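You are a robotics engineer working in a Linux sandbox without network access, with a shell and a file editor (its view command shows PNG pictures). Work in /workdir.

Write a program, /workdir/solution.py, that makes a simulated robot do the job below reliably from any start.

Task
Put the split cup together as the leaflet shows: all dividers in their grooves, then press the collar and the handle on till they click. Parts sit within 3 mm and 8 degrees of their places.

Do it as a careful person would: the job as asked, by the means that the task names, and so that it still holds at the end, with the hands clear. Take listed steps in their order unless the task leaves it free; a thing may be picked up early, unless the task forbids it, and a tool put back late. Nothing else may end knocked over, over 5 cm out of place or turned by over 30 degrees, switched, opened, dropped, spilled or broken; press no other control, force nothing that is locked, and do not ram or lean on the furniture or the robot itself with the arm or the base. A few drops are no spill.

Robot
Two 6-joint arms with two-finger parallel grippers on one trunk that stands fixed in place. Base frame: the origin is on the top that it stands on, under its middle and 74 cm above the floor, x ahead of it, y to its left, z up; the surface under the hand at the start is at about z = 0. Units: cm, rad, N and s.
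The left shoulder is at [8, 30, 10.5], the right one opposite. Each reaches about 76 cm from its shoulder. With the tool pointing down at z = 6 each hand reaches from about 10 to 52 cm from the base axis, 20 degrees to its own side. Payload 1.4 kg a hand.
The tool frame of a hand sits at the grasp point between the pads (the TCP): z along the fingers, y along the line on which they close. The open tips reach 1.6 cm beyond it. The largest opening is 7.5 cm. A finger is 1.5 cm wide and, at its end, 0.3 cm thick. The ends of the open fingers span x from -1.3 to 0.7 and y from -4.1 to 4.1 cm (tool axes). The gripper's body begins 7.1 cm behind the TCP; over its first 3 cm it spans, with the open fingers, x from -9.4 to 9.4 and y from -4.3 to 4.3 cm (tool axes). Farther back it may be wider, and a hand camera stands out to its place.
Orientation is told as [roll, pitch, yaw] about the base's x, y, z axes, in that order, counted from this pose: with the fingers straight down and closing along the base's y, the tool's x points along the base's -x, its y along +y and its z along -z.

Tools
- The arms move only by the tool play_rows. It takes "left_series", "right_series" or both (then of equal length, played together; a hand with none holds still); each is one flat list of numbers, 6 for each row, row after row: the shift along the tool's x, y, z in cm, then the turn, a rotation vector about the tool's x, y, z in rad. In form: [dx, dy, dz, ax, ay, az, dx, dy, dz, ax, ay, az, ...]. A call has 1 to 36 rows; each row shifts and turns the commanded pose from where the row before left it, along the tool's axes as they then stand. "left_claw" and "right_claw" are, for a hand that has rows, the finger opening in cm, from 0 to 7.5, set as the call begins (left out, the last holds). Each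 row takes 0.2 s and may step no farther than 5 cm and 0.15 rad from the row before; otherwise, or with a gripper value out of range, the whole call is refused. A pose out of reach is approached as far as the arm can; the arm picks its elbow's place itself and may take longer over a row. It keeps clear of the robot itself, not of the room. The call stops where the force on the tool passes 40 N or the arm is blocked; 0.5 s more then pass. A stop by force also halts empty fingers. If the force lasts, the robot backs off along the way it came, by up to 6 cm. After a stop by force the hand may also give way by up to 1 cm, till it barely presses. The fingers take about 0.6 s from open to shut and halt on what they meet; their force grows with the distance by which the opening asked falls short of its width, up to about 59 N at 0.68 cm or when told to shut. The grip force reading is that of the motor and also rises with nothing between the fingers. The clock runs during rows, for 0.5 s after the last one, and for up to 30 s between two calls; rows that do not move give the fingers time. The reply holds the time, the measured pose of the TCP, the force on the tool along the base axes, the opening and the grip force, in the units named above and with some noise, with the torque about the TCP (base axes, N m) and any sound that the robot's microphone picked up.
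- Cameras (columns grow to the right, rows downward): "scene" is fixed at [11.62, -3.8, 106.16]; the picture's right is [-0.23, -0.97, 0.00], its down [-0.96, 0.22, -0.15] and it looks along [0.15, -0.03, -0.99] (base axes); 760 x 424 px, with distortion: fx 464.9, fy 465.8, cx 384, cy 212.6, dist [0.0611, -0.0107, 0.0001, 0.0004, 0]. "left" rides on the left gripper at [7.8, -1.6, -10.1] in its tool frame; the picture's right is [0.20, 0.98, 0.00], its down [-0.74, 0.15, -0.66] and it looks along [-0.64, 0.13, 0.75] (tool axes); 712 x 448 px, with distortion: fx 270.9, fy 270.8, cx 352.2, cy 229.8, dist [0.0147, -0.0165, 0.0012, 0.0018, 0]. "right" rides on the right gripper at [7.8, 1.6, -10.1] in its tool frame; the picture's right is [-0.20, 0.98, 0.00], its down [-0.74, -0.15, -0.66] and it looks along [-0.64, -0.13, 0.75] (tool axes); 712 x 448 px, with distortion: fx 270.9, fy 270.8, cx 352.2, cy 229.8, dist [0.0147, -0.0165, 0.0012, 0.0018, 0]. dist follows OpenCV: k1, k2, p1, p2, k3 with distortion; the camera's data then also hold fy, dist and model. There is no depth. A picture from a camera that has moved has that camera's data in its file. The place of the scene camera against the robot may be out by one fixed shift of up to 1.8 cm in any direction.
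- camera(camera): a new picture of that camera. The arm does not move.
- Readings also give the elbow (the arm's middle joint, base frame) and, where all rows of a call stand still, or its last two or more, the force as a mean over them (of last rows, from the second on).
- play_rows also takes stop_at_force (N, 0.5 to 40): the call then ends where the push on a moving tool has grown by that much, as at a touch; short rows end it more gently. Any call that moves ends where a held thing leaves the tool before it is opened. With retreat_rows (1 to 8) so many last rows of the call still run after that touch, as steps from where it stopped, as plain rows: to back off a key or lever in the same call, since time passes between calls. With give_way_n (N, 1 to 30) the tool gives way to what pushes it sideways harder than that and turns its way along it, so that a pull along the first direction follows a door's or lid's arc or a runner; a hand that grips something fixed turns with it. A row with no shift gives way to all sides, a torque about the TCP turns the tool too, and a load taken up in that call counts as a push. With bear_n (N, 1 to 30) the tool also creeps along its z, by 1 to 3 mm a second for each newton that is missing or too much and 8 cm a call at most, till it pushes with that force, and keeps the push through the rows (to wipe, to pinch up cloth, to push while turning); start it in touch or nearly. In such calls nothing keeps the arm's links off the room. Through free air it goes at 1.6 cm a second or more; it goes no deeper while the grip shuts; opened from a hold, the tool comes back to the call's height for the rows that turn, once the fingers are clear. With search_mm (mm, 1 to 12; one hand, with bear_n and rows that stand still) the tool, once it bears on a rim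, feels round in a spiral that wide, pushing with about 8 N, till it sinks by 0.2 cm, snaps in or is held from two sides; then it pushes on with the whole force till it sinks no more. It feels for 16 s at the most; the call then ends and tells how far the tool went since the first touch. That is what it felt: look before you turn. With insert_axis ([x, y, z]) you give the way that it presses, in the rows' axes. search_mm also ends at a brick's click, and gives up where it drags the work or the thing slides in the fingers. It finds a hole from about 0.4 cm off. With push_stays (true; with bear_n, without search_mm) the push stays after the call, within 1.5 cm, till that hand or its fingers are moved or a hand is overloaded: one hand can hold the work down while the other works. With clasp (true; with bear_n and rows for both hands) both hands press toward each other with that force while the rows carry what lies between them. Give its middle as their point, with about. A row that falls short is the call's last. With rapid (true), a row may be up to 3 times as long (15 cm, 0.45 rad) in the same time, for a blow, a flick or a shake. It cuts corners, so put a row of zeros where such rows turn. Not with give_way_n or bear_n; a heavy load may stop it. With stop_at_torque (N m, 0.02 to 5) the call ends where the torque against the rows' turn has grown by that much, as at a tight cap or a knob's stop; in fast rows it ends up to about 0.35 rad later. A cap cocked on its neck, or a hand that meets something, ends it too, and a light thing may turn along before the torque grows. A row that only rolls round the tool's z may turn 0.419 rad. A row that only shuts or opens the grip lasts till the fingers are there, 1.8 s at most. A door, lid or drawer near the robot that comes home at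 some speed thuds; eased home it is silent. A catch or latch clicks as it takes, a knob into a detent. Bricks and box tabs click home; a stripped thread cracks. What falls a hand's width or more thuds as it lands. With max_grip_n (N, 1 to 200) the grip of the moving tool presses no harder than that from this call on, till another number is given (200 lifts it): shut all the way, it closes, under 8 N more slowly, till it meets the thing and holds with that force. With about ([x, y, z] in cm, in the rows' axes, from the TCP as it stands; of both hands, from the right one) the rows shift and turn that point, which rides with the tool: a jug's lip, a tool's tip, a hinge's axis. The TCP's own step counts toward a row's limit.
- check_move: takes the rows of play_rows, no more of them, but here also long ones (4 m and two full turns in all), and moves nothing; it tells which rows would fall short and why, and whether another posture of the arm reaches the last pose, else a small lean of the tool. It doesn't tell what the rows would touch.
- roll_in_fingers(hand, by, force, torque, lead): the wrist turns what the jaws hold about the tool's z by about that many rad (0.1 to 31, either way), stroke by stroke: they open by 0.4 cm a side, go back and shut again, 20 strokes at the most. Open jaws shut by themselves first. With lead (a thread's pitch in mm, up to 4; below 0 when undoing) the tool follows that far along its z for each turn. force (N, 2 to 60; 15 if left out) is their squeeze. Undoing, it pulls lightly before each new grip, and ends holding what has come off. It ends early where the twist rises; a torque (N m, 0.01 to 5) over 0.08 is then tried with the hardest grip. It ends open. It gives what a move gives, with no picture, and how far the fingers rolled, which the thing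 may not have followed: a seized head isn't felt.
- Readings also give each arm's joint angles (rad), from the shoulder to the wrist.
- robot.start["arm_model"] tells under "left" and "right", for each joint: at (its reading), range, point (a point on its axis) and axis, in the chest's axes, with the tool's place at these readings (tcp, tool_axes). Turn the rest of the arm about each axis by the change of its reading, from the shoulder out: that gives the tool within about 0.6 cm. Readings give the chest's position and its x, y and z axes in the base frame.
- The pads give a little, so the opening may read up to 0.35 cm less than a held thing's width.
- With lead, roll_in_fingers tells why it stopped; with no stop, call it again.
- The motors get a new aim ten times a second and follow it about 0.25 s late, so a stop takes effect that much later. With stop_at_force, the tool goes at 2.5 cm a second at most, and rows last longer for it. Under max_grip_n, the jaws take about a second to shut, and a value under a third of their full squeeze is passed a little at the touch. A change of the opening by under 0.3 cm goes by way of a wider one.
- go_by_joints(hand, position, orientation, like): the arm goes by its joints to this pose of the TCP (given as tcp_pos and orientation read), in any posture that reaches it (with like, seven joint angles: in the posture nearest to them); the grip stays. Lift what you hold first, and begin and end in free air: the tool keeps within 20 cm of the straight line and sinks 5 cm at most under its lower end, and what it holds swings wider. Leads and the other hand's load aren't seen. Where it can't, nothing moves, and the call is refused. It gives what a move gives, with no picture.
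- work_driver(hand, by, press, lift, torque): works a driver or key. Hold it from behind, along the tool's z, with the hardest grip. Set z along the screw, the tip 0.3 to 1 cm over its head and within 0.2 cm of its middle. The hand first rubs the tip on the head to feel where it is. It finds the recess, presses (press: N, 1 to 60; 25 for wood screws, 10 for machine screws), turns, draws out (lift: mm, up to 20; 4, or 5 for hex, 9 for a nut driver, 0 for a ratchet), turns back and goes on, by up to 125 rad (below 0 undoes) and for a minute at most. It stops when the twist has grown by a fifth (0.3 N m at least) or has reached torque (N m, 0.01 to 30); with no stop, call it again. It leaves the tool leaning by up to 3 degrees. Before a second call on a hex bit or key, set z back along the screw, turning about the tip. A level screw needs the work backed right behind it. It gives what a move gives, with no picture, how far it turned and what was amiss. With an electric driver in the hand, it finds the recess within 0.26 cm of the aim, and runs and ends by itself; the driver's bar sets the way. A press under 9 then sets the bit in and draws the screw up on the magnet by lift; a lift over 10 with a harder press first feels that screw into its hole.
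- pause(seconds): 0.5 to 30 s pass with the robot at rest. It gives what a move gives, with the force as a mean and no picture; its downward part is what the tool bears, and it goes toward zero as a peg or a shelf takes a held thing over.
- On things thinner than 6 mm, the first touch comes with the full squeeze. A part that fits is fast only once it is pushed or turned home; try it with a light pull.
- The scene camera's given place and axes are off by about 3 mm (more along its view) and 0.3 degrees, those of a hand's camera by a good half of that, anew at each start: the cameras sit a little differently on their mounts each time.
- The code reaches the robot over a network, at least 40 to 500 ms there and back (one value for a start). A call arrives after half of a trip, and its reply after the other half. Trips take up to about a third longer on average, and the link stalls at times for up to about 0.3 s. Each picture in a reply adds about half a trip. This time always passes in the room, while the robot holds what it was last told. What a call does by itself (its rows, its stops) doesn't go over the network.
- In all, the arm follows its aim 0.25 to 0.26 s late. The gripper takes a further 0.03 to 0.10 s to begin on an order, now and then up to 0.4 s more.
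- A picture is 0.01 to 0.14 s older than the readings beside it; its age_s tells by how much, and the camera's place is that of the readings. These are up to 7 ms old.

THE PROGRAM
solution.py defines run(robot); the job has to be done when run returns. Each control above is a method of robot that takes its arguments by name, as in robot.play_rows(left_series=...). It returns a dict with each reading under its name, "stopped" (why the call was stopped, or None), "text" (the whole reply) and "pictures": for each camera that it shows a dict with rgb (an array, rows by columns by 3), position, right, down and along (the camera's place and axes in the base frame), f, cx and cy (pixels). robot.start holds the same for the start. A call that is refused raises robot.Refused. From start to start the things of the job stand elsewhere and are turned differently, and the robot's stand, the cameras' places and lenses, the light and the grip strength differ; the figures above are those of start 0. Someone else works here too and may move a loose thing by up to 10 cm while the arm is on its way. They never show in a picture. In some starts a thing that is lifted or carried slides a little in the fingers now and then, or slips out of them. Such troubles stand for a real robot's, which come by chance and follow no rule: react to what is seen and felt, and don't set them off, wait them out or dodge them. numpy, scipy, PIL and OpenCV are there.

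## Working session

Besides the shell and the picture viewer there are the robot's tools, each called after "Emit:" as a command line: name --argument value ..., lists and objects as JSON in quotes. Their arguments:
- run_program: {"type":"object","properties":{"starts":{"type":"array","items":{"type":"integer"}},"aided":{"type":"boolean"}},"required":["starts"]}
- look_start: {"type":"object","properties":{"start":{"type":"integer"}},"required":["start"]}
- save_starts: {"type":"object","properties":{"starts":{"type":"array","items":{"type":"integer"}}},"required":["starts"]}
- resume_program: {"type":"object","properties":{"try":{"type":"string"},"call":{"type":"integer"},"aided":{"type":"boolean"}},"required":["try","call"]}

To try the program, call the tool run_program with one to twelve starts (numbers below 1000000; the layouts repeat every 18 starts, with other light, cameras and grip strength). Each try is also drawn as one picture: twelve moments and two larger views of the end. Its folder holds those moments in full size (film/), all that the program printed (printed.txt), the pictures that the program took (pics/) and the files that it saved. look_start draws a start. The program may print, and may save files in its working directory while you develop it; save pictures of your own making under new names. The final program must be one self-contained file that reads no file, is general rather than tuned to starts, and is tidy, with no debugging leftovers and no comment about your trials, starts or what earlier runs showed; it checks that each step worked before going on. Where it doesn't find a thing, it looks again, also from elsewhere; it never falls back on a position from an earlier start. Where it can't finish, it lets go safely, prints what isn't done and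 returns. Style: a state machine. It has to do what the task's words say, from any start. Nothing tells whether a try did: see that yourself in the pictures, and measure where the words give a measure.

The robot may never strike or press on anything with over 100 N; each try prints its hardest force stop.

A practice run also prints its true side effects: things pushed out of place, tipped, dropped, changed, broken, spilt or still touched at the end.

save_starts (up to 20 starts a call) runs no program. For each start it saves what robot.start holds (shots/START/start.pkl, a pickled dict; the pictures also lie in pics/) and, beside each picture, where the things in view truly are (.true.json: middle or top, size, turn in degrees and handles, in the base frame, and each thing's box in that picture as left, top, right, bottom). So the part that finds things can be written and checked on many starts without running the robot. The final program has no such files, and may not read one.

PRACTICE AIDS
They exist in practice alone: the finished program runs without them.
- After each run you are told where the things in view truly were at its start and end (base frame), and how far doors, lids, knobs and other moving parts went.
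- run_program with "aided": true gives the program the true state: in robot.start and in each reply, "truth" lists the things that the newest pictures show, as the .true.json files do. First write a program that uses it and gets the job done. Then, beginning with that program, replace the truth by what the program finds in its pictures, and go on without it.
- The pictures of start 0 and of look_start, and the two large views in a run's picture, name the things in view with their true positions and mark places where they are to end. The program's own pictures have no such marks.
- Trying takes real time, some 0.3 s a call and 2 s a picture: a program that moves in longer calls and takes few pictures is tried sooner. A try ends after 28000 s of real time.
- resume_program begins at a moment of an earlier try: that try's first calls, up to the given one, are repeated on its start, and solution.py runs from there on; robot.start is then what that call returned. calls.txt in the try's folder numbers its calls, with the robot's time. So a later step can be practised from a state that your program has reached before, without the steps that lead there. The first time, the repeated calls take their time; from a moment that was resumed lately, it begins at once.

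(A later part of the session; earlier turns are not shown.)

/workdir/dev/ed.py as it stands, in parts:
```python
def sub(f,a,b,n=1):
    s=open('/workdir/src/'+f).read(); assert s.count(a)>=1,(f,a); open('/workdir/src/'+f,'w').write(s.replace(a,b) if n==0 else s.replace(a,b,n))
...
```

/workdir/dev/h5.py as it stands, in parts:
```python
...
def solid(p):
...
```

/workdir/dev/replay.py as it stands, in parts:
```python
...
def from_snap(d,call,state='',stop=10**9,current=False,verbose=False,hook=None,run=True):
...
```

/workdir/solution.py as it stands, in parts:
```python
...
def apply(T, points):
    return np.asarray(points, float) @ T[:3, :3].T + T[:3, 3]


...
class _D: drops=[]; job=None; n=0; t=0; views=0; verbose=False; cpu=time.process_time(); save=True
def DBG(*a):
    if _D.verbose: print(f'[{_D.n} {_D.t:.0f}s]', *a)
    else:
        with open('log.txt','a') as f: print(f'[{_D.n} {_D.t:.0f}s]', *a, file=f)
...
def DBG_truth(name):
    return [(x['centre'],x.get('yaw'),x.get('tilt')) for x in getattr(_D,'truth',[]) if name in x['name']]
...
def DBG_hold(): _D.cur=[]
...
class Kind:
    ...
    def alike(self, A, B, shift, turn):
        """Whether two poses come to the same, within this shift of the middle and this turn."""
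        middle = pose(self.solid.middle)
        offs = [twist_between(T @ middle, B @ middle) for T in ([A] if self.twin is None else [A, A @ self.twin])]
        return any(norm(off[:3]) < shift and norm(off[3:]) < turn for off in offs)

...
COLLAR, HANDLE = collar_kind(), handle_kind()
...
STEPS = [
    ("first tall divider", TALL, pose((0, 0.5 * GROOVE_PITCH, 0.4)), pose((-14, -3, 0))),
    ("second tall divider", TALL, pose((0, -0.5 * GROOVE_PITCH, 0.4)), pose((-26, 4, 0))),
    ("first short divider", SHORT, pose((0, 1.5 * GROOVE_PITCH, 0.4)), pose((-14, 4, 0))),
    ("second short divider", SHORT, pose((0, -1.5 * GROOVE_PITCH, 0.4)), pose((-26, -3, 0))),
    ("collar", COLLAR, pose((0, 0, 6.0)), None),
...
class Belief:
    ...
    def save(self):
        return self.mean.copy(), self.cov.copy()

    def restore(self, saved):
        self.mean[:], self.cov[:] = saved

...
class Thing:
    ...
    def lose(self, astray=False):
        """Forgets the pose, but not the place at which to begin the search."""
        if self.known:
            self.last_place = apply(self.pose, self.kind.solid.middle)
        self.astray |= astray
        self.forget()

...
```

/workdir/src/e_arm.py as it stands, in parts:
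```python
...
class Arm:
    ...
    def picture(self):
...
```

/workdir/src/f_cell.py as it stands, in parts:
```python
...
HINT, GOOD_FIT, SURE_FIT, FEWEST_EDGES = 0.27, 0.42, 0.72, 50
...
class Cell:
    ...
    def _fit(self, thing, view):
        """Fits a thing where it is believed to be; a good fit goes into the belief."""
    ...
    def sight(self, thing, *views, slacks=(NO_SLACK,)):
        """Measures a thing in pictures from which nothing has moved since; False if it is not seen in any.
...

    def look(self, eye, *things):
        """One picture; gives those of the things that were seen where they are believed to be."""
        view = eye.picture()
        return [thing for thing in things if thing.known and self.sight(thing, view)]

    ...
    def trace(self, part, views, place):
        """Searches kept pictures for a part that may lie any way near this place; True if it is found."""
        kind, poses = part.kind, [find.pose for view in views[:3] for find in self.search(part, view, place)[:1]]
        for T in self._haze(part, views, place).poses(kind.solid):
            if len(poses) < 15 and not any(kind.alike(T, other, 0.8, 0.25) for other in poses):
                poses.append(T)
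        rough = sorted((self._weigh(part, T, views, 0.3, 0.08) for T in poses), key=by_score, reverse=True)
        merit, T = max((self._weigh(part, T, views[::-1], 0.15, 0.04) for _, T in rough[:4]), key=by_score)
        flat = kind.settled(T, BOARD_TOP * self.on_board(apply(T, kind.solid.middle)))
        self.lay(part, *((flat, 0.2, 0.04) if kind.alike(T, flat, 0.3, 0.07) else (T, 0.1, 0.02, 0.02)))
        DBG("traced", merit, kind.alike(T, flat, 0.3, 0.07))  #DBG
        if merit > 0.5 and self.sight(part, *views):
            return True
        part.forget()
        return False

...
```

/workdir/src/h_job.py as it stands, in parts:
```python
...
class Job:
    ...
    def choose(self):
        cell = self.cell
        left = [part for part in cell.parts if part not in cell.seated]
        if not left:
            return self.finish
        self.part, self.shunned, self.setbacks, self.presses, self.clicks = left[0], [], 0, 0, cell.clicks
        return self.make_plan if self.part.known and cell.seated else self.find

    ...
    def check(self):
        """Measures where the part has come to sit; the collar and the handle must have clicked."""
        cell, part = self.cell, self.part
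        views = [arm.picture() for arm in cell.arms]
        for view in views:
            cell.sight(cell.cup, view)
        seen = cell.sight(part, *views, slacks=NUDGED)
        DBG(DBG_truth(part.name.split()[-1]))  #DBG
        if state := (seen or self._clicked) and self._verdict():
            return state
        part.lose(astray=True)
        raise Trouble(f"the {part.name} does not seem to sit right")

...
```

View /tmp/a.png

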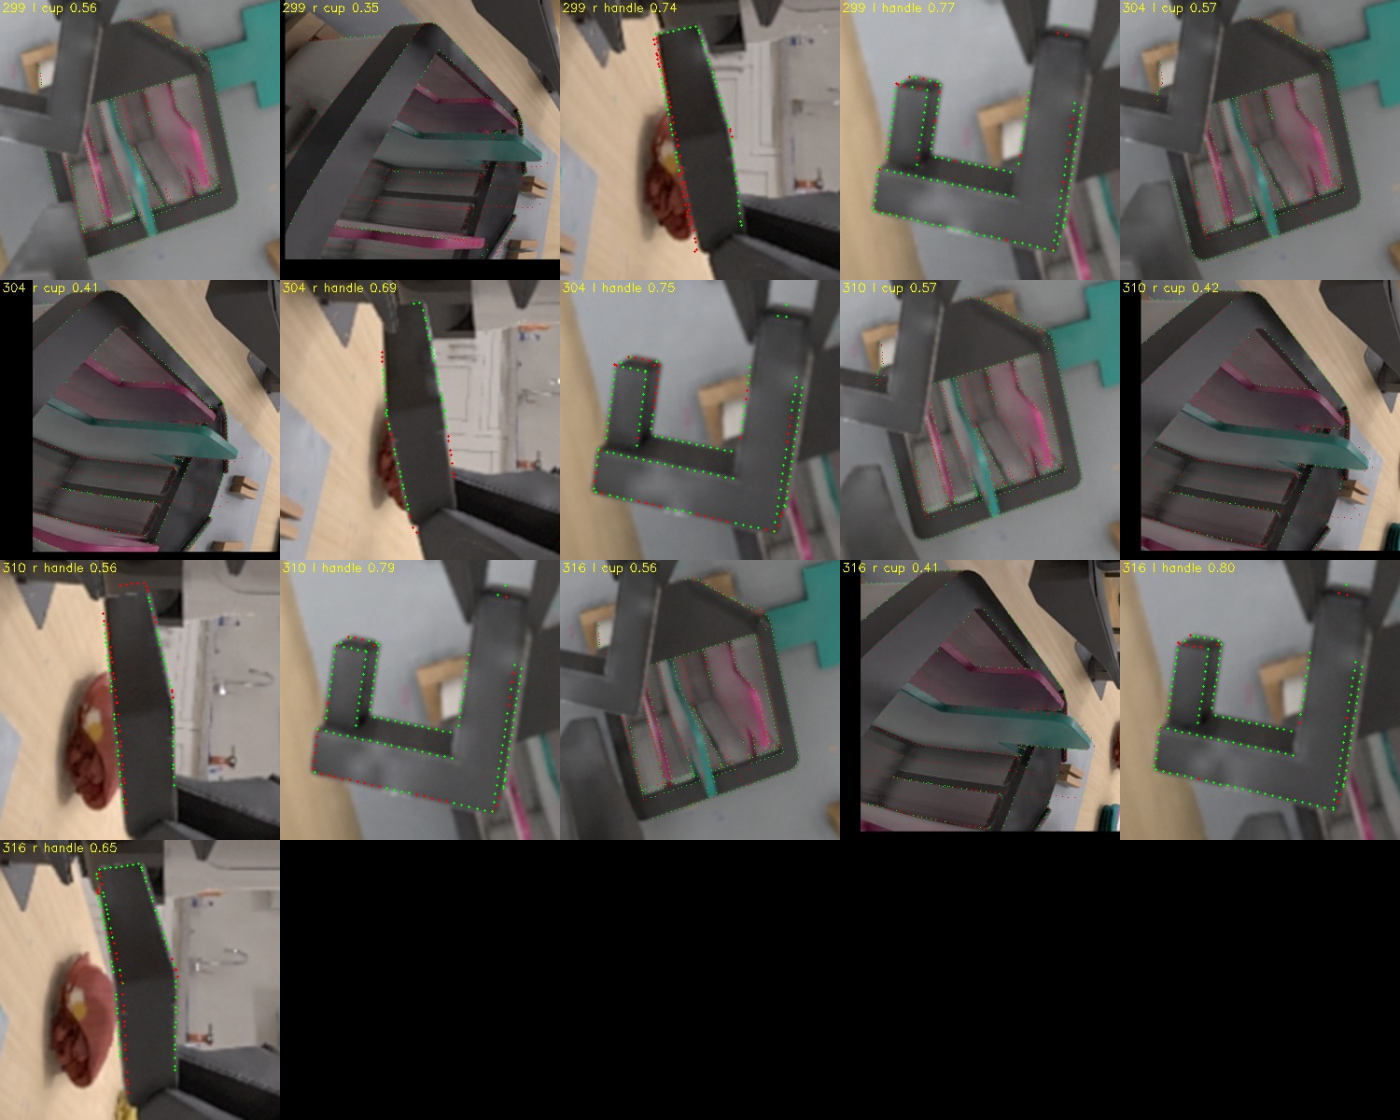

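```bash
cd /workdir/dev; cat > /tmp/t.py <<'E'
import sys,glob; sys.path.insert(0,'/workdir/dev')
from replay import *
for d in sys.argv[1:]:
    out=[]
    for f in sorted(glob.glob(f'/workdir/runs/{d}/snaps/*_check.pkl')):
        G,job=from_snap('/workdir/runs/'+d,int(f.split('/')[-1][:4]),'check',run=False); G['_D'].verbose=False; c=job.cell
        if not c.seated: continue
        views=[a.picture() for a in c.arms]
        for v in views: c.sight(c.cup,v)
        c.sight(job.part,*views,slacks=G['NUDGED']); row=[]
        for o in c.seated:
            G['DBG_hold'](); r=[c._fit(o,v) for v in views]; b=max(r,key=lambda x:x[1]); row.append(f'{b[1]*100:.0f}/{b[2]}'+('' if b[0] else '!'))
        out.append(' '.join(row))
    print(d,' | '.join(out),flush=True)
E
export OMP_NUM_THREADS=1 OPENBLAS_NUM_THREADS=1; (python3 /tmp/t.py 016_start{55,58,59,60,61,62,63,64,65} > /tmp/o1 2>&1 & python3 /tmp/t.py 015_start5{1,2,3,4,5,6,7,8} 017_start66 > /tmp/o2 2>&1; wait); cat /tmp/o1 /tmp/o2
```

```text
016_start55 71/41 | 79/40 73/42 | 73/48 73/38 73/26 | 73/36 77/42 78/38 79/37 | 74/36 59/45 63/17 79/42 74/111
016_start58 71/40 | 85/56 73/42 | 76/48 72/35 74/26 | 73/37 74/42 69/20 66/17 | 76/36 77/44 65/17 77/37 77/113
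016_start59 70/46 | 86/57 69/41 | 72/49 73/37 73/25 | 73/35 70/39 82/47 77/36 | 64/31 60/19 51/14 73/43 78/102
016_start60 64/46 | 82/52 70/42 | 69/31 68/32 69/21 | 71/25 69/44 67/21 67/18 | 63/36 58/44 60/17 77/42 74/114
016_start61 74/39 | 86/61 68/41 | 75/49 73/36 74/26 | 71/29 75/40 69/21 73/32 | 76/37 78/44 68/24 76/34 76/92
016_start62 69/46 | 84/57 71/41 | 76/48 75/44 73/26 | 72/37 74/43 67/24 68/19 | 62/35 55/21 58/17 71/37 78/184
016_start63 73/41 | 85/59 68/42 | 75/49 72/35 73/27 | 71/25 70/23 69/24 67/20 | 58/26 48/13 53/14 73/40 78/156
016_start64 77/45 | 86/58 67/41 | 78/47 73/40 73/25 | 75/37 73/39 79/37 78/38 | 76/38 70/46 63/18 76/43 74/105
016_start65 75/43 | 86/57 74/41 | 77/48 73/37 74/25 | 76/37 76/40 83/42 80/38 | 67/34 53/13 55/13 74/41 81/167
015_start51 77/40 | 86/56 75/41 | 77/48 72/36 73/25 | 73/25 74/43 65/19 67/18 | 76/35 74/43 65/17 75/35 77/98
015_start52 77/46 | 85/52 71/42 | 78/33 77/30 71/24 | 73/24 71/42 65/19 67/18 | 79/39 75/44 63/17 78/40 76/116
015_start53 75/38 | 81/47 67/41 | 73/47 72/39 71/24 | 75/37 76/44 70/24 65/18 | 67/36 59/23 54/16 77/43 79/254
015_start54 75/38 | 84/57 67/41 | 75/48 70/41 72/25 | 75/37 75/44 68/20 66/20 | 66/37 57/17 59/17 78/43 79/262
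015_start55 70/43 | 78/40 73/42 | 77/49 74/39 74/26 | 75/28 73/23 68/19 69/26 | 73/38 65/45 63/17 74/41 73/110
015_start56 73/42 | 71/40 73/42 | 73/49 71/36 72/26 | 71/36 70/42 67/22 73/39 | 62/24 45/12 53/13 75/39 80/156
015_start57 76/39 | 83/54 66/42 | 74/49 70/37 71/24 | 78/38 76/46 71/24 72/28 | 73/37 60/47 40/17! 66/42 73/84
015_start58 75/44 | 86/57 74/42 | 78/48 74/40 73/26 | 74/28 73/41 68/19 65/18 | 79/39 73/45 63/18 78/41 72/119
017_start66 1/40! 81/63 | 8/49! 74/38 72/26 | 1/38! 79/45 69/22 78/38 | 6/40! 79/45 62/17 73/41 78/151
```

```bash
cd /workdir/dev; python3 - <<'E'
from ed import *
sub('f_cell.py','''    def look(self, eye, *things):''','''    def is_gone(self, thing, views):
        """Whether the pictures show the thing's place, but not the thing."""
        before = self.belief.save()
        DBG_hold()  #DBG
        _, merits, counts = zip(*(self._fit(thing, view) for view in views))
        self.belief.restore(before)
        return max(merits) < HINT and max(counts) >= 20

    def look(self, eye, *things):''')
sub('h_job.py','''        """Measures where the part has come to sit; the collar and the handle must have clicked."""''','''        """Measures where the part has come to sit, and sees that the earlier ones are still there."""''')
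sub('h_job.py','''        DBG(DBG_truth(part.name.split()[-1]))  #DBG
''','''        for earlier in [each for each in cell.seated if cell.is_gone(each, views)]:
            DBG("GONE", earlier.name)  #DBG
            cell.seated.remove(earlier)
            earlier.lose(astray=True)
''')
sub('h_job.py','''        left = [part for part in cell.parts if part not in cell.seated]
        if not left:''','''        closed = any(part.kind is COLLAR for part in cell.seated)
        left = [part for part in cell.parts if part not in cell.seated and (part.kind.pressing or not closed)]
        if not left:''')
sub('f_cell.py','''        DBG("traced", merit, kind.alike(T, flat, 0.3, 0.07))  #DBG
''','''        DBG("traced", merit, kind.alike(T, flat, 0.3, 0.07), apply(T, kind.solid.middle), "up", T[2, :3], DBG_truth(" ".join(part.name.split()[-2:])))  #DBG
''')
E
cat > /tmp/x.py <<'E'
MOST_SETBACKS=5
_run0=run
def run(robot):
    g=np.random.default_rng(int(robot.start['pictures']['scene']['rgb'].sum())%100000)
    names=[s[0] for s in STEPS]
    _D.drops=[(n,'bring',6,float(g.choice([1.0,1.0,0.9,0.8,0.6,0.35]))) for n in names if g.uniform()<0.8]
    print(_D.drops)
    _run0(robot)
E
python3 build.py /tmp/x.py; python3 names.py ../solution.py | grep -v "unused local"
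```

```text
2353 lines
undefined PATCH run
unused globals ['HOLDER', '_', 'tool_axes']
unused methods []
unused attrs {'last', 'truth'}
```

Emit:
run_program --starts '[67,68]' --aided true

```text
start 67: the program ran to its end; ended at 696 s after 218 calls; force stops 0; side effects: none; picture: runs/018_start67/film.png
truly, at the start (base frame, cm): tall divider middle [26.5, 6.0, 7.2], turned -90.0 degrees; tall divider middle [33.5, 18.0, 7.2], turned -90.0 degrees; short divider middle [26.5, 18.0, 6.3], turned -90.0 degrees; short divider middle [33.5, 6.0, 6.3], turned -90.0 degrees; spout collar middle [25.9, -24.2, 2.7], turned 69.0 degrees; cup handle middle [20.3, -11.7, 2.6], turned 64.0 degrees; split cup middle [29.5, -9.1, 5.3], turned -90.0 degrees; divider board middle [35.5, -8.0, 3.4], turned -90.0 degrees; folded teal painting shirt middle [38.0, 56.5, 3.1], turned -89.0 degrees; folded teal painting shirt middle [39.0, 56.9, 1.0], turned -91.0 degrees; split cup leaflet middle [63.0, -8.0, 13.3], turned -90.0 degrees
truly, at the end (base frame, cm): tall divider middle [30.4, -8.0, 7.6], turned 90.0 degrees; tall divider middle [28.7, -8.1, 7.6], turned -90.0 degrees; short divider middle [26.5, 18.0, 6.3], turned -90.0 degrees; short divider middle [35.2, -12.5, 5.6], turned 0.0 degrees; spout collar middle [27.8, -30.9, 2.7], turned 67.0 degrees; cup handle middle [20.3, -11.7, 2.6], turned 64.0 degrees; split cup middle [29.5, -9.1, 5.3], turned -90.0 degrees; divider board middle [35.5, -8.0, 3.4], turned -90.0 degrees
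[('first tall divider', 'bring', 6, 1.0), ('second tall divider', 'bring', 6, 1.0), ('first short divider', 'bring', 6, 0.6), ('collar', 'bring', 6, 1.0), ('handle', 'bring', 6, 0.6)]
bring: the right arm was stopped on its way
bring: the left arm was stopped on its way
bring: the left arm was stopped on its way
make_plan: no grip takes the first short divider to its seat
make_plan: no grip takes the first short divider to its seat
make_plan: no grip takes the first short divider to its seat
make_plan: no grip takes the first short divider to its seat
make_plan: no grip takes the first short divider to its seat
Not done: first short divider, second short divider, collar, handle

start 68: the program ran to its end; ended at 484 s after 117 calls; force stops 0; side effects: none; picture: runs/018_start68/film.png
truly, at the start (base frame, cm): tall divider middle [26.5, 6.0, 7.2], turned -90.0 degrees; tall divider middle [33.5, 18.0, 7.2], turned -90.0 degrees; short divider middle [26.5, 18.0, 6.3], turned -90.0 degrees; short divider middle [33.5, 6.0, 6.3], turned -90.0 degrees; spout collar middle [28.1, -33.1, 2.7], turned 33.0 degrees; cup handle middle [40.7, -34.2, 2.6], turned -128.0 degrees; split cup middle [29.5, -9.1, 5.3], turned -90.0 degrees; divider board middle [35.5, -8.0, 3.4], turned -90.0 degrees; folded teal painting shirt middle [38.0, 56.5, 3.1], turned -89.0 degrees; folded teal painting shirt middle [39.0, 56.9, 1.0], turned -91.0 degrees; split cup leaflet middle [63.1, -8.6, 13.3], turned -90.0 degrees
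truly, at the end (base frame, cm): tall divider middle [27.9, 12.6, 3.4], turned 164.0 degrees; tall divider middle [33.5, 18.0, 7.2], turned -90.0 degrees; short divider middle [26.5, 18.0, 6.3], turned -90.0 degrees; short divider middle [33.5, 6.0, 6.3], turned -90.0 degrees; spout collar middle [28.1, -33.1, 2.7], turned 33.0 degrees; cup handle middle [40.7, -34.2, 2.6], turned -128.0 degrees; folded teal painting shirt middle [38.0, 56.5, 3.1], turned -89.0 degrees; split cup middle [29.5, -9.1, 5.3], turned -90.0 degrees; divider board middle [35.5, -8.0, 3.4], turned -90.0 degrees; split cup leaflet middle [63.1, -8.6, 13.3], turned -90.0 degrees
[('first tall divider', 'bring', 6, 0.35), ('second tall divider', 'bring', 6, 1.0), ('second short divider', 'bring', 6, 1.0), ('collar', 'bring', 6, 0.35), ('handle', 'bring', 6, 1.0)]
bring: the right arm was stopped on its way
make_plan: no grip takes the first tall divider to its seat
make_plan: no grip takes the first tall divider to its seat
make_plan: no grip takes the first tall divider to its seat
make_plan: no grip takes the first tall divider to its seat
make_plan: no grip takes the first tall divider to its seat
Not done: first tall divider, second tall divider, first short divider, second short divider, collar, handle
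```

```bash
cd /workdir/dev; for r in 67 68; do echo == $r; grep "TROUBLE\|INJECT\|PLAN\|traced\|no plan\|checked\|STATE accept" ../runs/018_start$r/log.txt | cut -c1-260; done
```

```text
== 67
[31 136s] checked h=0.00 [-14.03  -3.85  -0.41] [-0.   0.1  0. ] sd [0.04 0.03 0.03] [0.2 0.2 0.2] inhand 
[31 136s] PLAN right w0.28 at[0.3 0.  8.9] z[-0.   0.5 -0.9] x[ 0.  -0.9 -0.5] room0.26 c0.2 | seat right w0.28 at[0.3 0.  8.9] z[-0.   0.5 -0.9] x[ 0.  -0.9 -0.5] room0.31 c0.2 | meet None | spot None
[44 167s] INJECTED DROP first tall divider bring chest axes: [[1.0, 0.0, 0.0], [0.0, 1.0, 0.0], [0.0, 0.0, 1.0]]
[44 167s] TROUBLE the right arm was stopped on its way
[57 196s] traced 0.8334013391692617 False [30.72 -8.61 11.35] up [-0.78 -0.    0.62] [([30.1, -8.9, 11.4], -90.0, 51), ([33.5, 18.0, 7.2], -90.0, 0)]
[57 196s] checked h=0.00 [-3.35 -0.24  5.8 ] [-0.2 51.4 -0. ] sd [0.04 0.02 0.03] [0.2 0.3 0.2] inhand 
[57 196s] PLAN right w0.28 at[-0.3  0.   9.9] z[-0.   0.4 -0.9] x[-0.   0.9  0.4] room0.14 c0.3 | seat right w0.28 at[-0.3  0.   9.9] z[-0.   0.5 -0.9] x[ 0.  -0.9 -0.5] room0.31 c0.2 | meet None | spot None
[91 283s] checked h=0.00 [ 0.03 -0.03 -0.02] [ 0.1 -0.1  0.2] sd [0.1  0.07 0.05] [0.5 0.6 0.5] inhand 
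[91 283s] STATE accept first tall divider
[91 283s] PLAN left w0.28 at[-0.3  0.   9.9] z[ 0.  -0.5 -0.9] x[-0.   0.9 -0.5] room0.32 c0.1 | seat left w0.28 at[-0.3  0.   9.9] z[ 0.  -0.5 -0.9] x[-0.   0.9 -0.5] room0.23 c0.7 | meet None | spot None
[107 320s] INJECTED DROP second tall divider bring chest axes: [[1.0, 0.0, 0.0], [0.0, 1.0, 0.0], [0.0, 0.0, 1.0]]
[107 320s] TROUBLE the left arm was stopped on its way
[113 324s] PLAN left w0.28 at[-0.6 -0.  10.1] z[ 0.  -0.5 -0.9] x[-0.   0.9 -0.5] room0.15 c0.0 | seat left w0.28 at[-0.6 -0.  10.1] z[ 0.  -0.6 -0.8] x[-0.   0.8 -0.6] room0.25 c0.6 | meet None | spot None
[138 358s] checked h=0.00 [ 0.07  0.01 -0.01] [-0.  -0.7 -0.7] sd [0.14 0.1  0.05] [0.6 0.9 0.7] inhand 
[138 358s] STATE accept second tall divider
[138 358s] PLAN left w0.28 at[-0.3  0.   8.9] z[ 0.  -0.5 -0.9] x[-0.   0.9 -0.5] room0.29 c0.1 | seat left w0.28 at[-0.3  0.   8.9] z[ 0.  -0.5 -0.9] x[-0.   0.9 -0.5] room0.21 c1.1 | meet None | spot None
[150 384s] INJECTED DROP first short divider bring chest axes: [[1.0, 0.0, 0.0], [0.0, 1.0, 0.0], [0.0, 0.0, 1.0]]
[150 384s] TROUBLE the left arm was stopped on its way
[164 422s] traced 0.7851082316812805 False [ 35.84 -11.93   5.55] up [ 0.95 -0.31 -0.01] [([26.5, 18.0, 6.3], -90.0, 0), ([35.2, -12.5, 5.6], 0.0, 90)]
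[164 422s] checked h=0.00 [ 0.05 -3.2   3.4 ] [-14.2 -89.4  14.3] sd [0.05 0.02 0.04] [0.2 0.5 0.2] inhand 
[164 422s] no plan
[164 422s] TROUBLE no grip takes the first short divider to its seat
[178 486s] traced 0.7309698552194204 False [ 35.77 -11.71   5.7 ] up [-0.95  0.31 -0.08] [([26.5, 18.0, 6.3], -90.0, 0), ([35.2, -12.5, 5.6], 0.0, 90)]
[178 486s] checked h=0.00 [-0.18  3.06  3.81] [14.  93.3 15. ] sd [0.1  0.02 0.05] [0.2 0.9 0.2] inhand 
[178 486s] no plan
[178 486s] TROUBLE no grip takes the first short divider to its seat
[191 546s] traced 0.8007740041668342 False [ 35.77 -11.77   5.64] up [-0.95  0.31 -0.02] [([26.5, 18.0, 6.3], -90.0, 0), ([35.2, -12.5, 5.6], 0.0, 90)]
[191 546s] checked h=0.00 [-0.15  3.15  3.55] [14.3 90.2 14.3] sd [0.11 0.02 0.07] [0.2 0.9 0.2] inhand 
[191 546s] no plan
[191 546s] TROUBLE no grip takes the first short divider to its seat
[204 599s] traced 0.8049918593116618 False [ 35.77 -11.74   5.63] up [-0.95  0.31 -0.02] [([26.5, 18.0, 6.3], -90.0, 0), ([35.2, -12.5, 5.6], 0.0, 90)]
[204 599s] checked h=0.00 [-0.15  3.16  3.52] [14.3 89.9 14.3] sd [0.11 0.02 0.07] [0.2 1.  0.2] inhand 
[204 599s] no plan
[204 599s] TROUBLE no grip takes the first short divider to its seat
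[217 662s] traced 0.8075858177471709 False [ 35.79 -11.84   5.54] up [ 0.95 -0.31 -0.01] [([26.5, 18.0, 6.3], -90.0, 0), ([35.2, -12.5, 5.6], 0.0, 90)]
[217 662s] checked h=0.00 [ 0.04 -3.19  3.4 ] [-14.4 -89.5  14.3] sd [0.09 0.02 0.06] [0.2 0.8 0.2] inhand 
[217 662s] no plan
[217 662s] TROUBLE no grip takes the first short divider to its seat
== 68
[29 113s] checked h=0.00 [-14.02  -3.84  -0.41] [-0.  0. -0.] sd [0.04 0.03 0.03] [0.2 0.2 0.2] inhand 
[29 113s] PLAN right w0.28 at[0.3 0.  8.9] z[ 0.   0.5 -0.9] x[-0.  -0.9 -0.5] room0.27 c0.2 | seat right w0.28 at[0.3 0.  8.9] z[ 0.   0.5 -0.9] x[-0.  -0.9 -0.5] room0.32 c0.2 | meet None | spot None
[46 144s] INJECTED DROP first tall divider bring chest axes: [[1.0, 0.0, 0.0], [0.0, 1.0, 0.0], [0.0, 0.0, 1.0]]
[46 144s] TROUBLE the right arm was stopped on its way
[60 177s] traced 0.7749681591916617 False [27.05 12.78  3.47] up [-0.36 -0.93 -0.1 ] [([27.9, 12.6, 3.4], 164.0, 95), ([33.5, 18.0, 7.2], -90.0, 0)]
[60 177s] checked h=0.00 [15.36  3.69  1.79] [-47.4  91.4 -61.4] sd [0.04 0.05 0.04] [0.3 0.3 0.4] inhand 
[60 177s] no plan
[60 177s] TROUBLE no grip takes the first tall divider to its seat
[74 243s] traced 0.8243389974085835 False [27.05 12.78  3.42] up [-0.35 -0.93 -0.1 ] [([27.9, 12.6, 3.4], 164.0, 95), ([33.5, 18.0, 7.2], -90.0, 0)]
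[74 243s] checked h=0.00 [15.38  3.67  1.65] [-47.8  90.5 -62.4] sd [0.06 0.05 0.05] [0.3 0.3 0.3] inhand 
[74 243s] no plan
[74 243s] TROUBLE no grip takes the first tall divider to its seat
[88 313s] traced 0.8359065157864538 False [27.04 12.78  3.42] up [ 0.35  0.93 -0.1 ] [([27.9, 12.6, 3.4], 164.0, 95), ([33.5, 18.0, 7.2], -90.0, 0)]
[88 313s] checked h=0.00 [-15.39  -3.69   1.66] [ 47.8 -90.5 -62.3] sd [0.06 0.05 0.05] [0.3 0.3 0.3] inhand 
[88 313s] no plan
[88 313s] TROUBLE no grip takes the first tall divider to its seat
[102 380s] traced 0.8419507039106643 False [27.01 12.76  3.36] up [ 0.35  0.93 -0.1 ] [([27.9, 12.6, 3.4], 164.0, 95), ([33.5, 18.0, 7.2], -90.0, 0)]
[102 380s] checked h=0.00 [-15.38  -3.7    1.64] [ 47.9 -90.7 -62.3] sd [0.06 0.05 0.05] [0.3 0.3 0.3] inhand 
[102 380s] no plan
[102 380s] TROUBLE no grip takes the first tall divider to its seat
[116 449s] traced 0.835011494127587 False [27.02 12.79  3.43] up [ 0.35  0.93 -0.09] [([27.9, 12.6, 3.4], 164.0, 95), ([33.5, 18.0, 7.2], -90.0, 0)]
[116 449s] checked h=0.00 [-15.4   -3.69   1.66] [ 47.8 -90.4 -62.3] sd [0.06 0.05 0.05] [0.3 0.3 0.3] inhand 
[116 449s] no plan
[116 449s] TROUBLE no grip takes the first tall divider to its seat
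```

```bash
cd /workdir; ls; wc -l src/*.py; cat src/g_plan.py
```

```text
dev
pics
runs
shots
solution.py
src
start0
   100 src/a_math.py
   126 src/b_solid.py
   186 src/c_kit.py
   220 src/d_view.py
   352 src/e_arm.py
   472 src/f_cell.py
   173 src/g_plan.py
   595 src/h_job.py
  2224 total
# ---------------------------------------------------------------- choosing grips

HOVER = 1.6


@dataclass
class Hold:
    """An arm with a grip on a part at some pose, and how awkward that is."""
    arm: Arm
    grip: Grip
    place: np.ndarray
    cost: float


@dataclass
class Plan:
    """How to pick a part up, and then to seat it, hand it over, or put it down in a handier way."""
    pick: Hold
    cost: float
    seat: Hold = None
    meeting: np.ndarray = None
    spot: np.ndarray = None


def from_above(tool):
    return tool[2, 2] < -0.45


class Planner:
    """Finds grips for one part that leave the joints this `room`; `shunned` ones have failed and count as awkward."""

    def __init__(self, cell, part, shunned=(), room=JOINT_ROOM):
        self.cell, self.part, self.kind, self.shunned, self.room = cell, part, part.kind, shunned, room
        self.obstacles = cell.fixtures() + cell.things(part)
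        self.seats = cell.seats(part)
        self.seatings = [hold for T in self.seats for hold in self.holds(T, self.kind.seating, self.kind.entry + HOVER, 0.5)]
        self._meetings = {}

    def hold(self, arm, grip, place, rise, slack=None):
        """The hold, if the hand reaches it, and `rise` above it, and fits there."""
        T = place @ grip.tool
        room = arm.room(np.array([T, shifted(T, rise * Z)])).min()
        if room < self.room:
            return None
        bodies = arm.bodies(joints_for(arm.shoulder, T), grip.opening if slack is None else grip.width + slack)
        around = self.obstacles + [(self.kind.solid, place)]
        bulk = min(gap(bodies[2:], around, 2.5), gap(bodies[:4], bodies[-1:], 2.5))
        if bulk < 0.35 or gap([(s, shifted(P, 0.1 * Z)) for s, P in bodies[:2]], around, 0.1) < 0.03:
            return None
        fingers = gap(bodies[:2], self.obstacles[3:], 0.8)
        failures = self.shunned.count(grip.number)
        return Hold(arm, grip, place, grip.cost + 0.04 / room + 0.3 * (2.5 - bulk) + (0.8 - fingers) + 0.8 * failures)

    def holds(self, place, grips, rise, slack=None):
        found = (self.hold(arm, grip, place, rise, slack) for arm in self.cell.arms for grip in grips)
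        return sorted(filter(None, found), key=lambda hold: hold.cost)

    def picks(self, place, spare=np.inf):
        """The holds from above; the fingers open by no more than `spare` beyond what they grip."""
        down = [replace(grip, opening=min(grip.opening, grip.width + spare))
                for grip in self.kind.seating + self.kind.carrying if from_above(place @ grip.tool)]
        return self.holds(place, down, 2.5)

    def meeting(self, giver, gives, seat):
        """Where in the air the seating hand can take the part from the other one: (cost, pose) or None."""
        key = giver.name, id(gives.tool), id(seat.grip.tool)
        if key not in self._meetings:
            self._meetings[key] = self._find_meeting(giver, gives, seat.arm, seat.grip)
        return self._meetings[key]

    def _find_meeting(self, giver, gives, taker, takes):
        between = gap(giver.hand(gives.tool, gives.width + 1.0), taker.hand(takes.tool, takes.opening), 2.0)
        if between < 0.5:
            return None
        spots = [(x, y, z) for x in (24, 30, 36, 42) for y in (-10, -3, 3, 10) for z in (15, 19, 23)]
        tools = np.tile(HERE, (len(spots), len(MEETING_AXES), 1, 1))
        tools[..., :3, :3], tools[..., :3, 3] = MEETING_AXES, np.array(spots)[:, None]
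        places = tools.reshape(-1, 4, 4) @ inv(takes.tool)
        room = np.minimum.reduce([giver.room(places @ gives.tool), giver.room(places @ gives.tool @ pose(-3 * Z)),
                                  taker.room(places @ takes.tool), taker.room(places @ takes.tool @ pose(-4 * Z))])
        for k in np.argsort(0.01 * places[:, 2, 3] - np.minimum(room, 0.4))[:60]:
            if room[k] < 2 * self.room:
                break
            one = giver.bodies(joints_for(giver.shoulder, places[k] @ gives.tool), gives.width)
            two = taker.bodies(joints_for(taker.shoulder, places[k] @ takes.tool), takes.opening)
            if min(gap(one + two + [(self.kind.solid, places[k])], self.obstacles), gap(one[4:], two), gap(one, two[4:])) >= 3:
                return 0.04 / room[k] + 0.5 * (2.0 - between), places[k]
        return None

    def onward(self, pick, limit=np.inf):
        """The best way to the seat for a part in this hold, if it costs less than the limit."""
        best, tried = None, 0
        for seat in self.seatings:
            cost = pick.cost + seat.cost
            if seat.arm is pick.arm and seat.grip.tool is pick.grip.tool and cost < limit:
                best, limit = Plan(pick, cost, seat), cost
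        for seat in self.seatings:
            cost = pick.cost + seat.cost + 3.0
            if seat.arm is not pick.arm and cost < limit and tried < 4:
                tried += 1
                meeting = self.meeting(pick.arm, pick.grip, seat)
                if meeting and cost + meeting[0] < limit:
                    limit = cost + meeting[0]
                    best = Plan(pick, limit, seat, meeting[1])
        return best

    def from_rest(self, picks, limit=np.inf):
        best = None
        for pick in picks:
            best = self.onward(pick, best.cost if best else limit) or best
        return best

    def spots(self, R):
        """Free places on the board for the part, turned by R and then any way about the vertical."""
        board, solid = self.cell.board.pose, self.kind.solid
        for x, y in ((13, 0), (20, 0), (9, 14), (0, 14), (-9, 13), (-17, 13), (26, 5), (-20, 0.5)):
            centre = apply(board, (x, y, 0))
            for yaw in np.arange(0, 2 * pi, pi / 6):
                spot = self.kind.resting(rz(yaw) @ R, *centre[:2], BOARD_TOP)
                if gap([(solid, spot)], self.obstacles[3:], 1.0) >= 1.0:
                    yield spot

    def low_spots(self, arm):
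        """Free places that the arm reaches with the part, which it tips as little as it must."""
        T = self.part.pose
        for tip in (np.eye(3), rx(0.4), rx(-0.4), ry(0.4), ry(-0.4)):
            for spot in self.spots(tip @ T[:3, :3]):
                tool = spot @ inv(self.part.local)
                if arm.room(np.array([tool, shifted(tool, 2.5 * Z)])).min() > self.room:
                    if gap(arm.bodies(joints_for(arm.shoulder, tool), arm.opening + 0.6), self.obstacles, 0.1) > 0:
                        yield spot

    def set_down(self, picks):
        """The best plan that first lays the part down somewhere else, turned over as little as may be."""
        up = self.part.pose[2, :3]
        for rest in sorted(self.kind.rests[:self.kind.usual], key=lambda rest: -rest[2] @ up):
            best, limit = None, np.inf
            for spot in self.spots(rest):
                downs = (self.hold(pick.arm, pick.grip, spot, 2.5) for pick in picks if from_above(spot @ pick.grip.tool))
                down = next(filter(None, downs), None)
                if down:
                    pick = next(pick for pick in picks if pick.arm is down.arm and pick.grip is down.grip)
                    then = self.from_rest(self.picks(spot)[:8], limit - pick.cost - down.cost)
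                    if then:
                        limit = pick.cost + down.cost + then.cost
                        best = Plan(pick, limit, spot=spot)
            if best:
                return best
        return None

    def plan(self):
        """The best plan for the part as it lies."""
        for spare in (np.inf, 0.9):
            picks = self.picks(self.part.pose, spare)
            if plan := self.from_rest(picks) or self.set_down(picks):
                return plan
        return None

    def plan_from_hand(self, arm):
        """The best plan for a part that is held already, however it has slid."""
        held = Hold(arm, replace(arm.grip, tool=inv(self.part.local)), self.part.pose, 0.0)
        self.seatings += filter(None, (self.hold(arm, held.grip, seat, self.kind.entry + HOVER, 0.5) for seat in self.seats))
        return self.onward(held) or self.set_down([held])

    def pressing(self):
        return next(iter(self.holds(self.part.pose, self.kind.pressing, 2.5)), None)


MEETING_AXES = np.array([tool_axes(radians(heading), radians(tilt), radians(roll))
                         for heading in range(-120, 121, 20) for tilt in (15, 35, 55, 75, 95)
                         for roll in range(-90, 91, 30)])
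```

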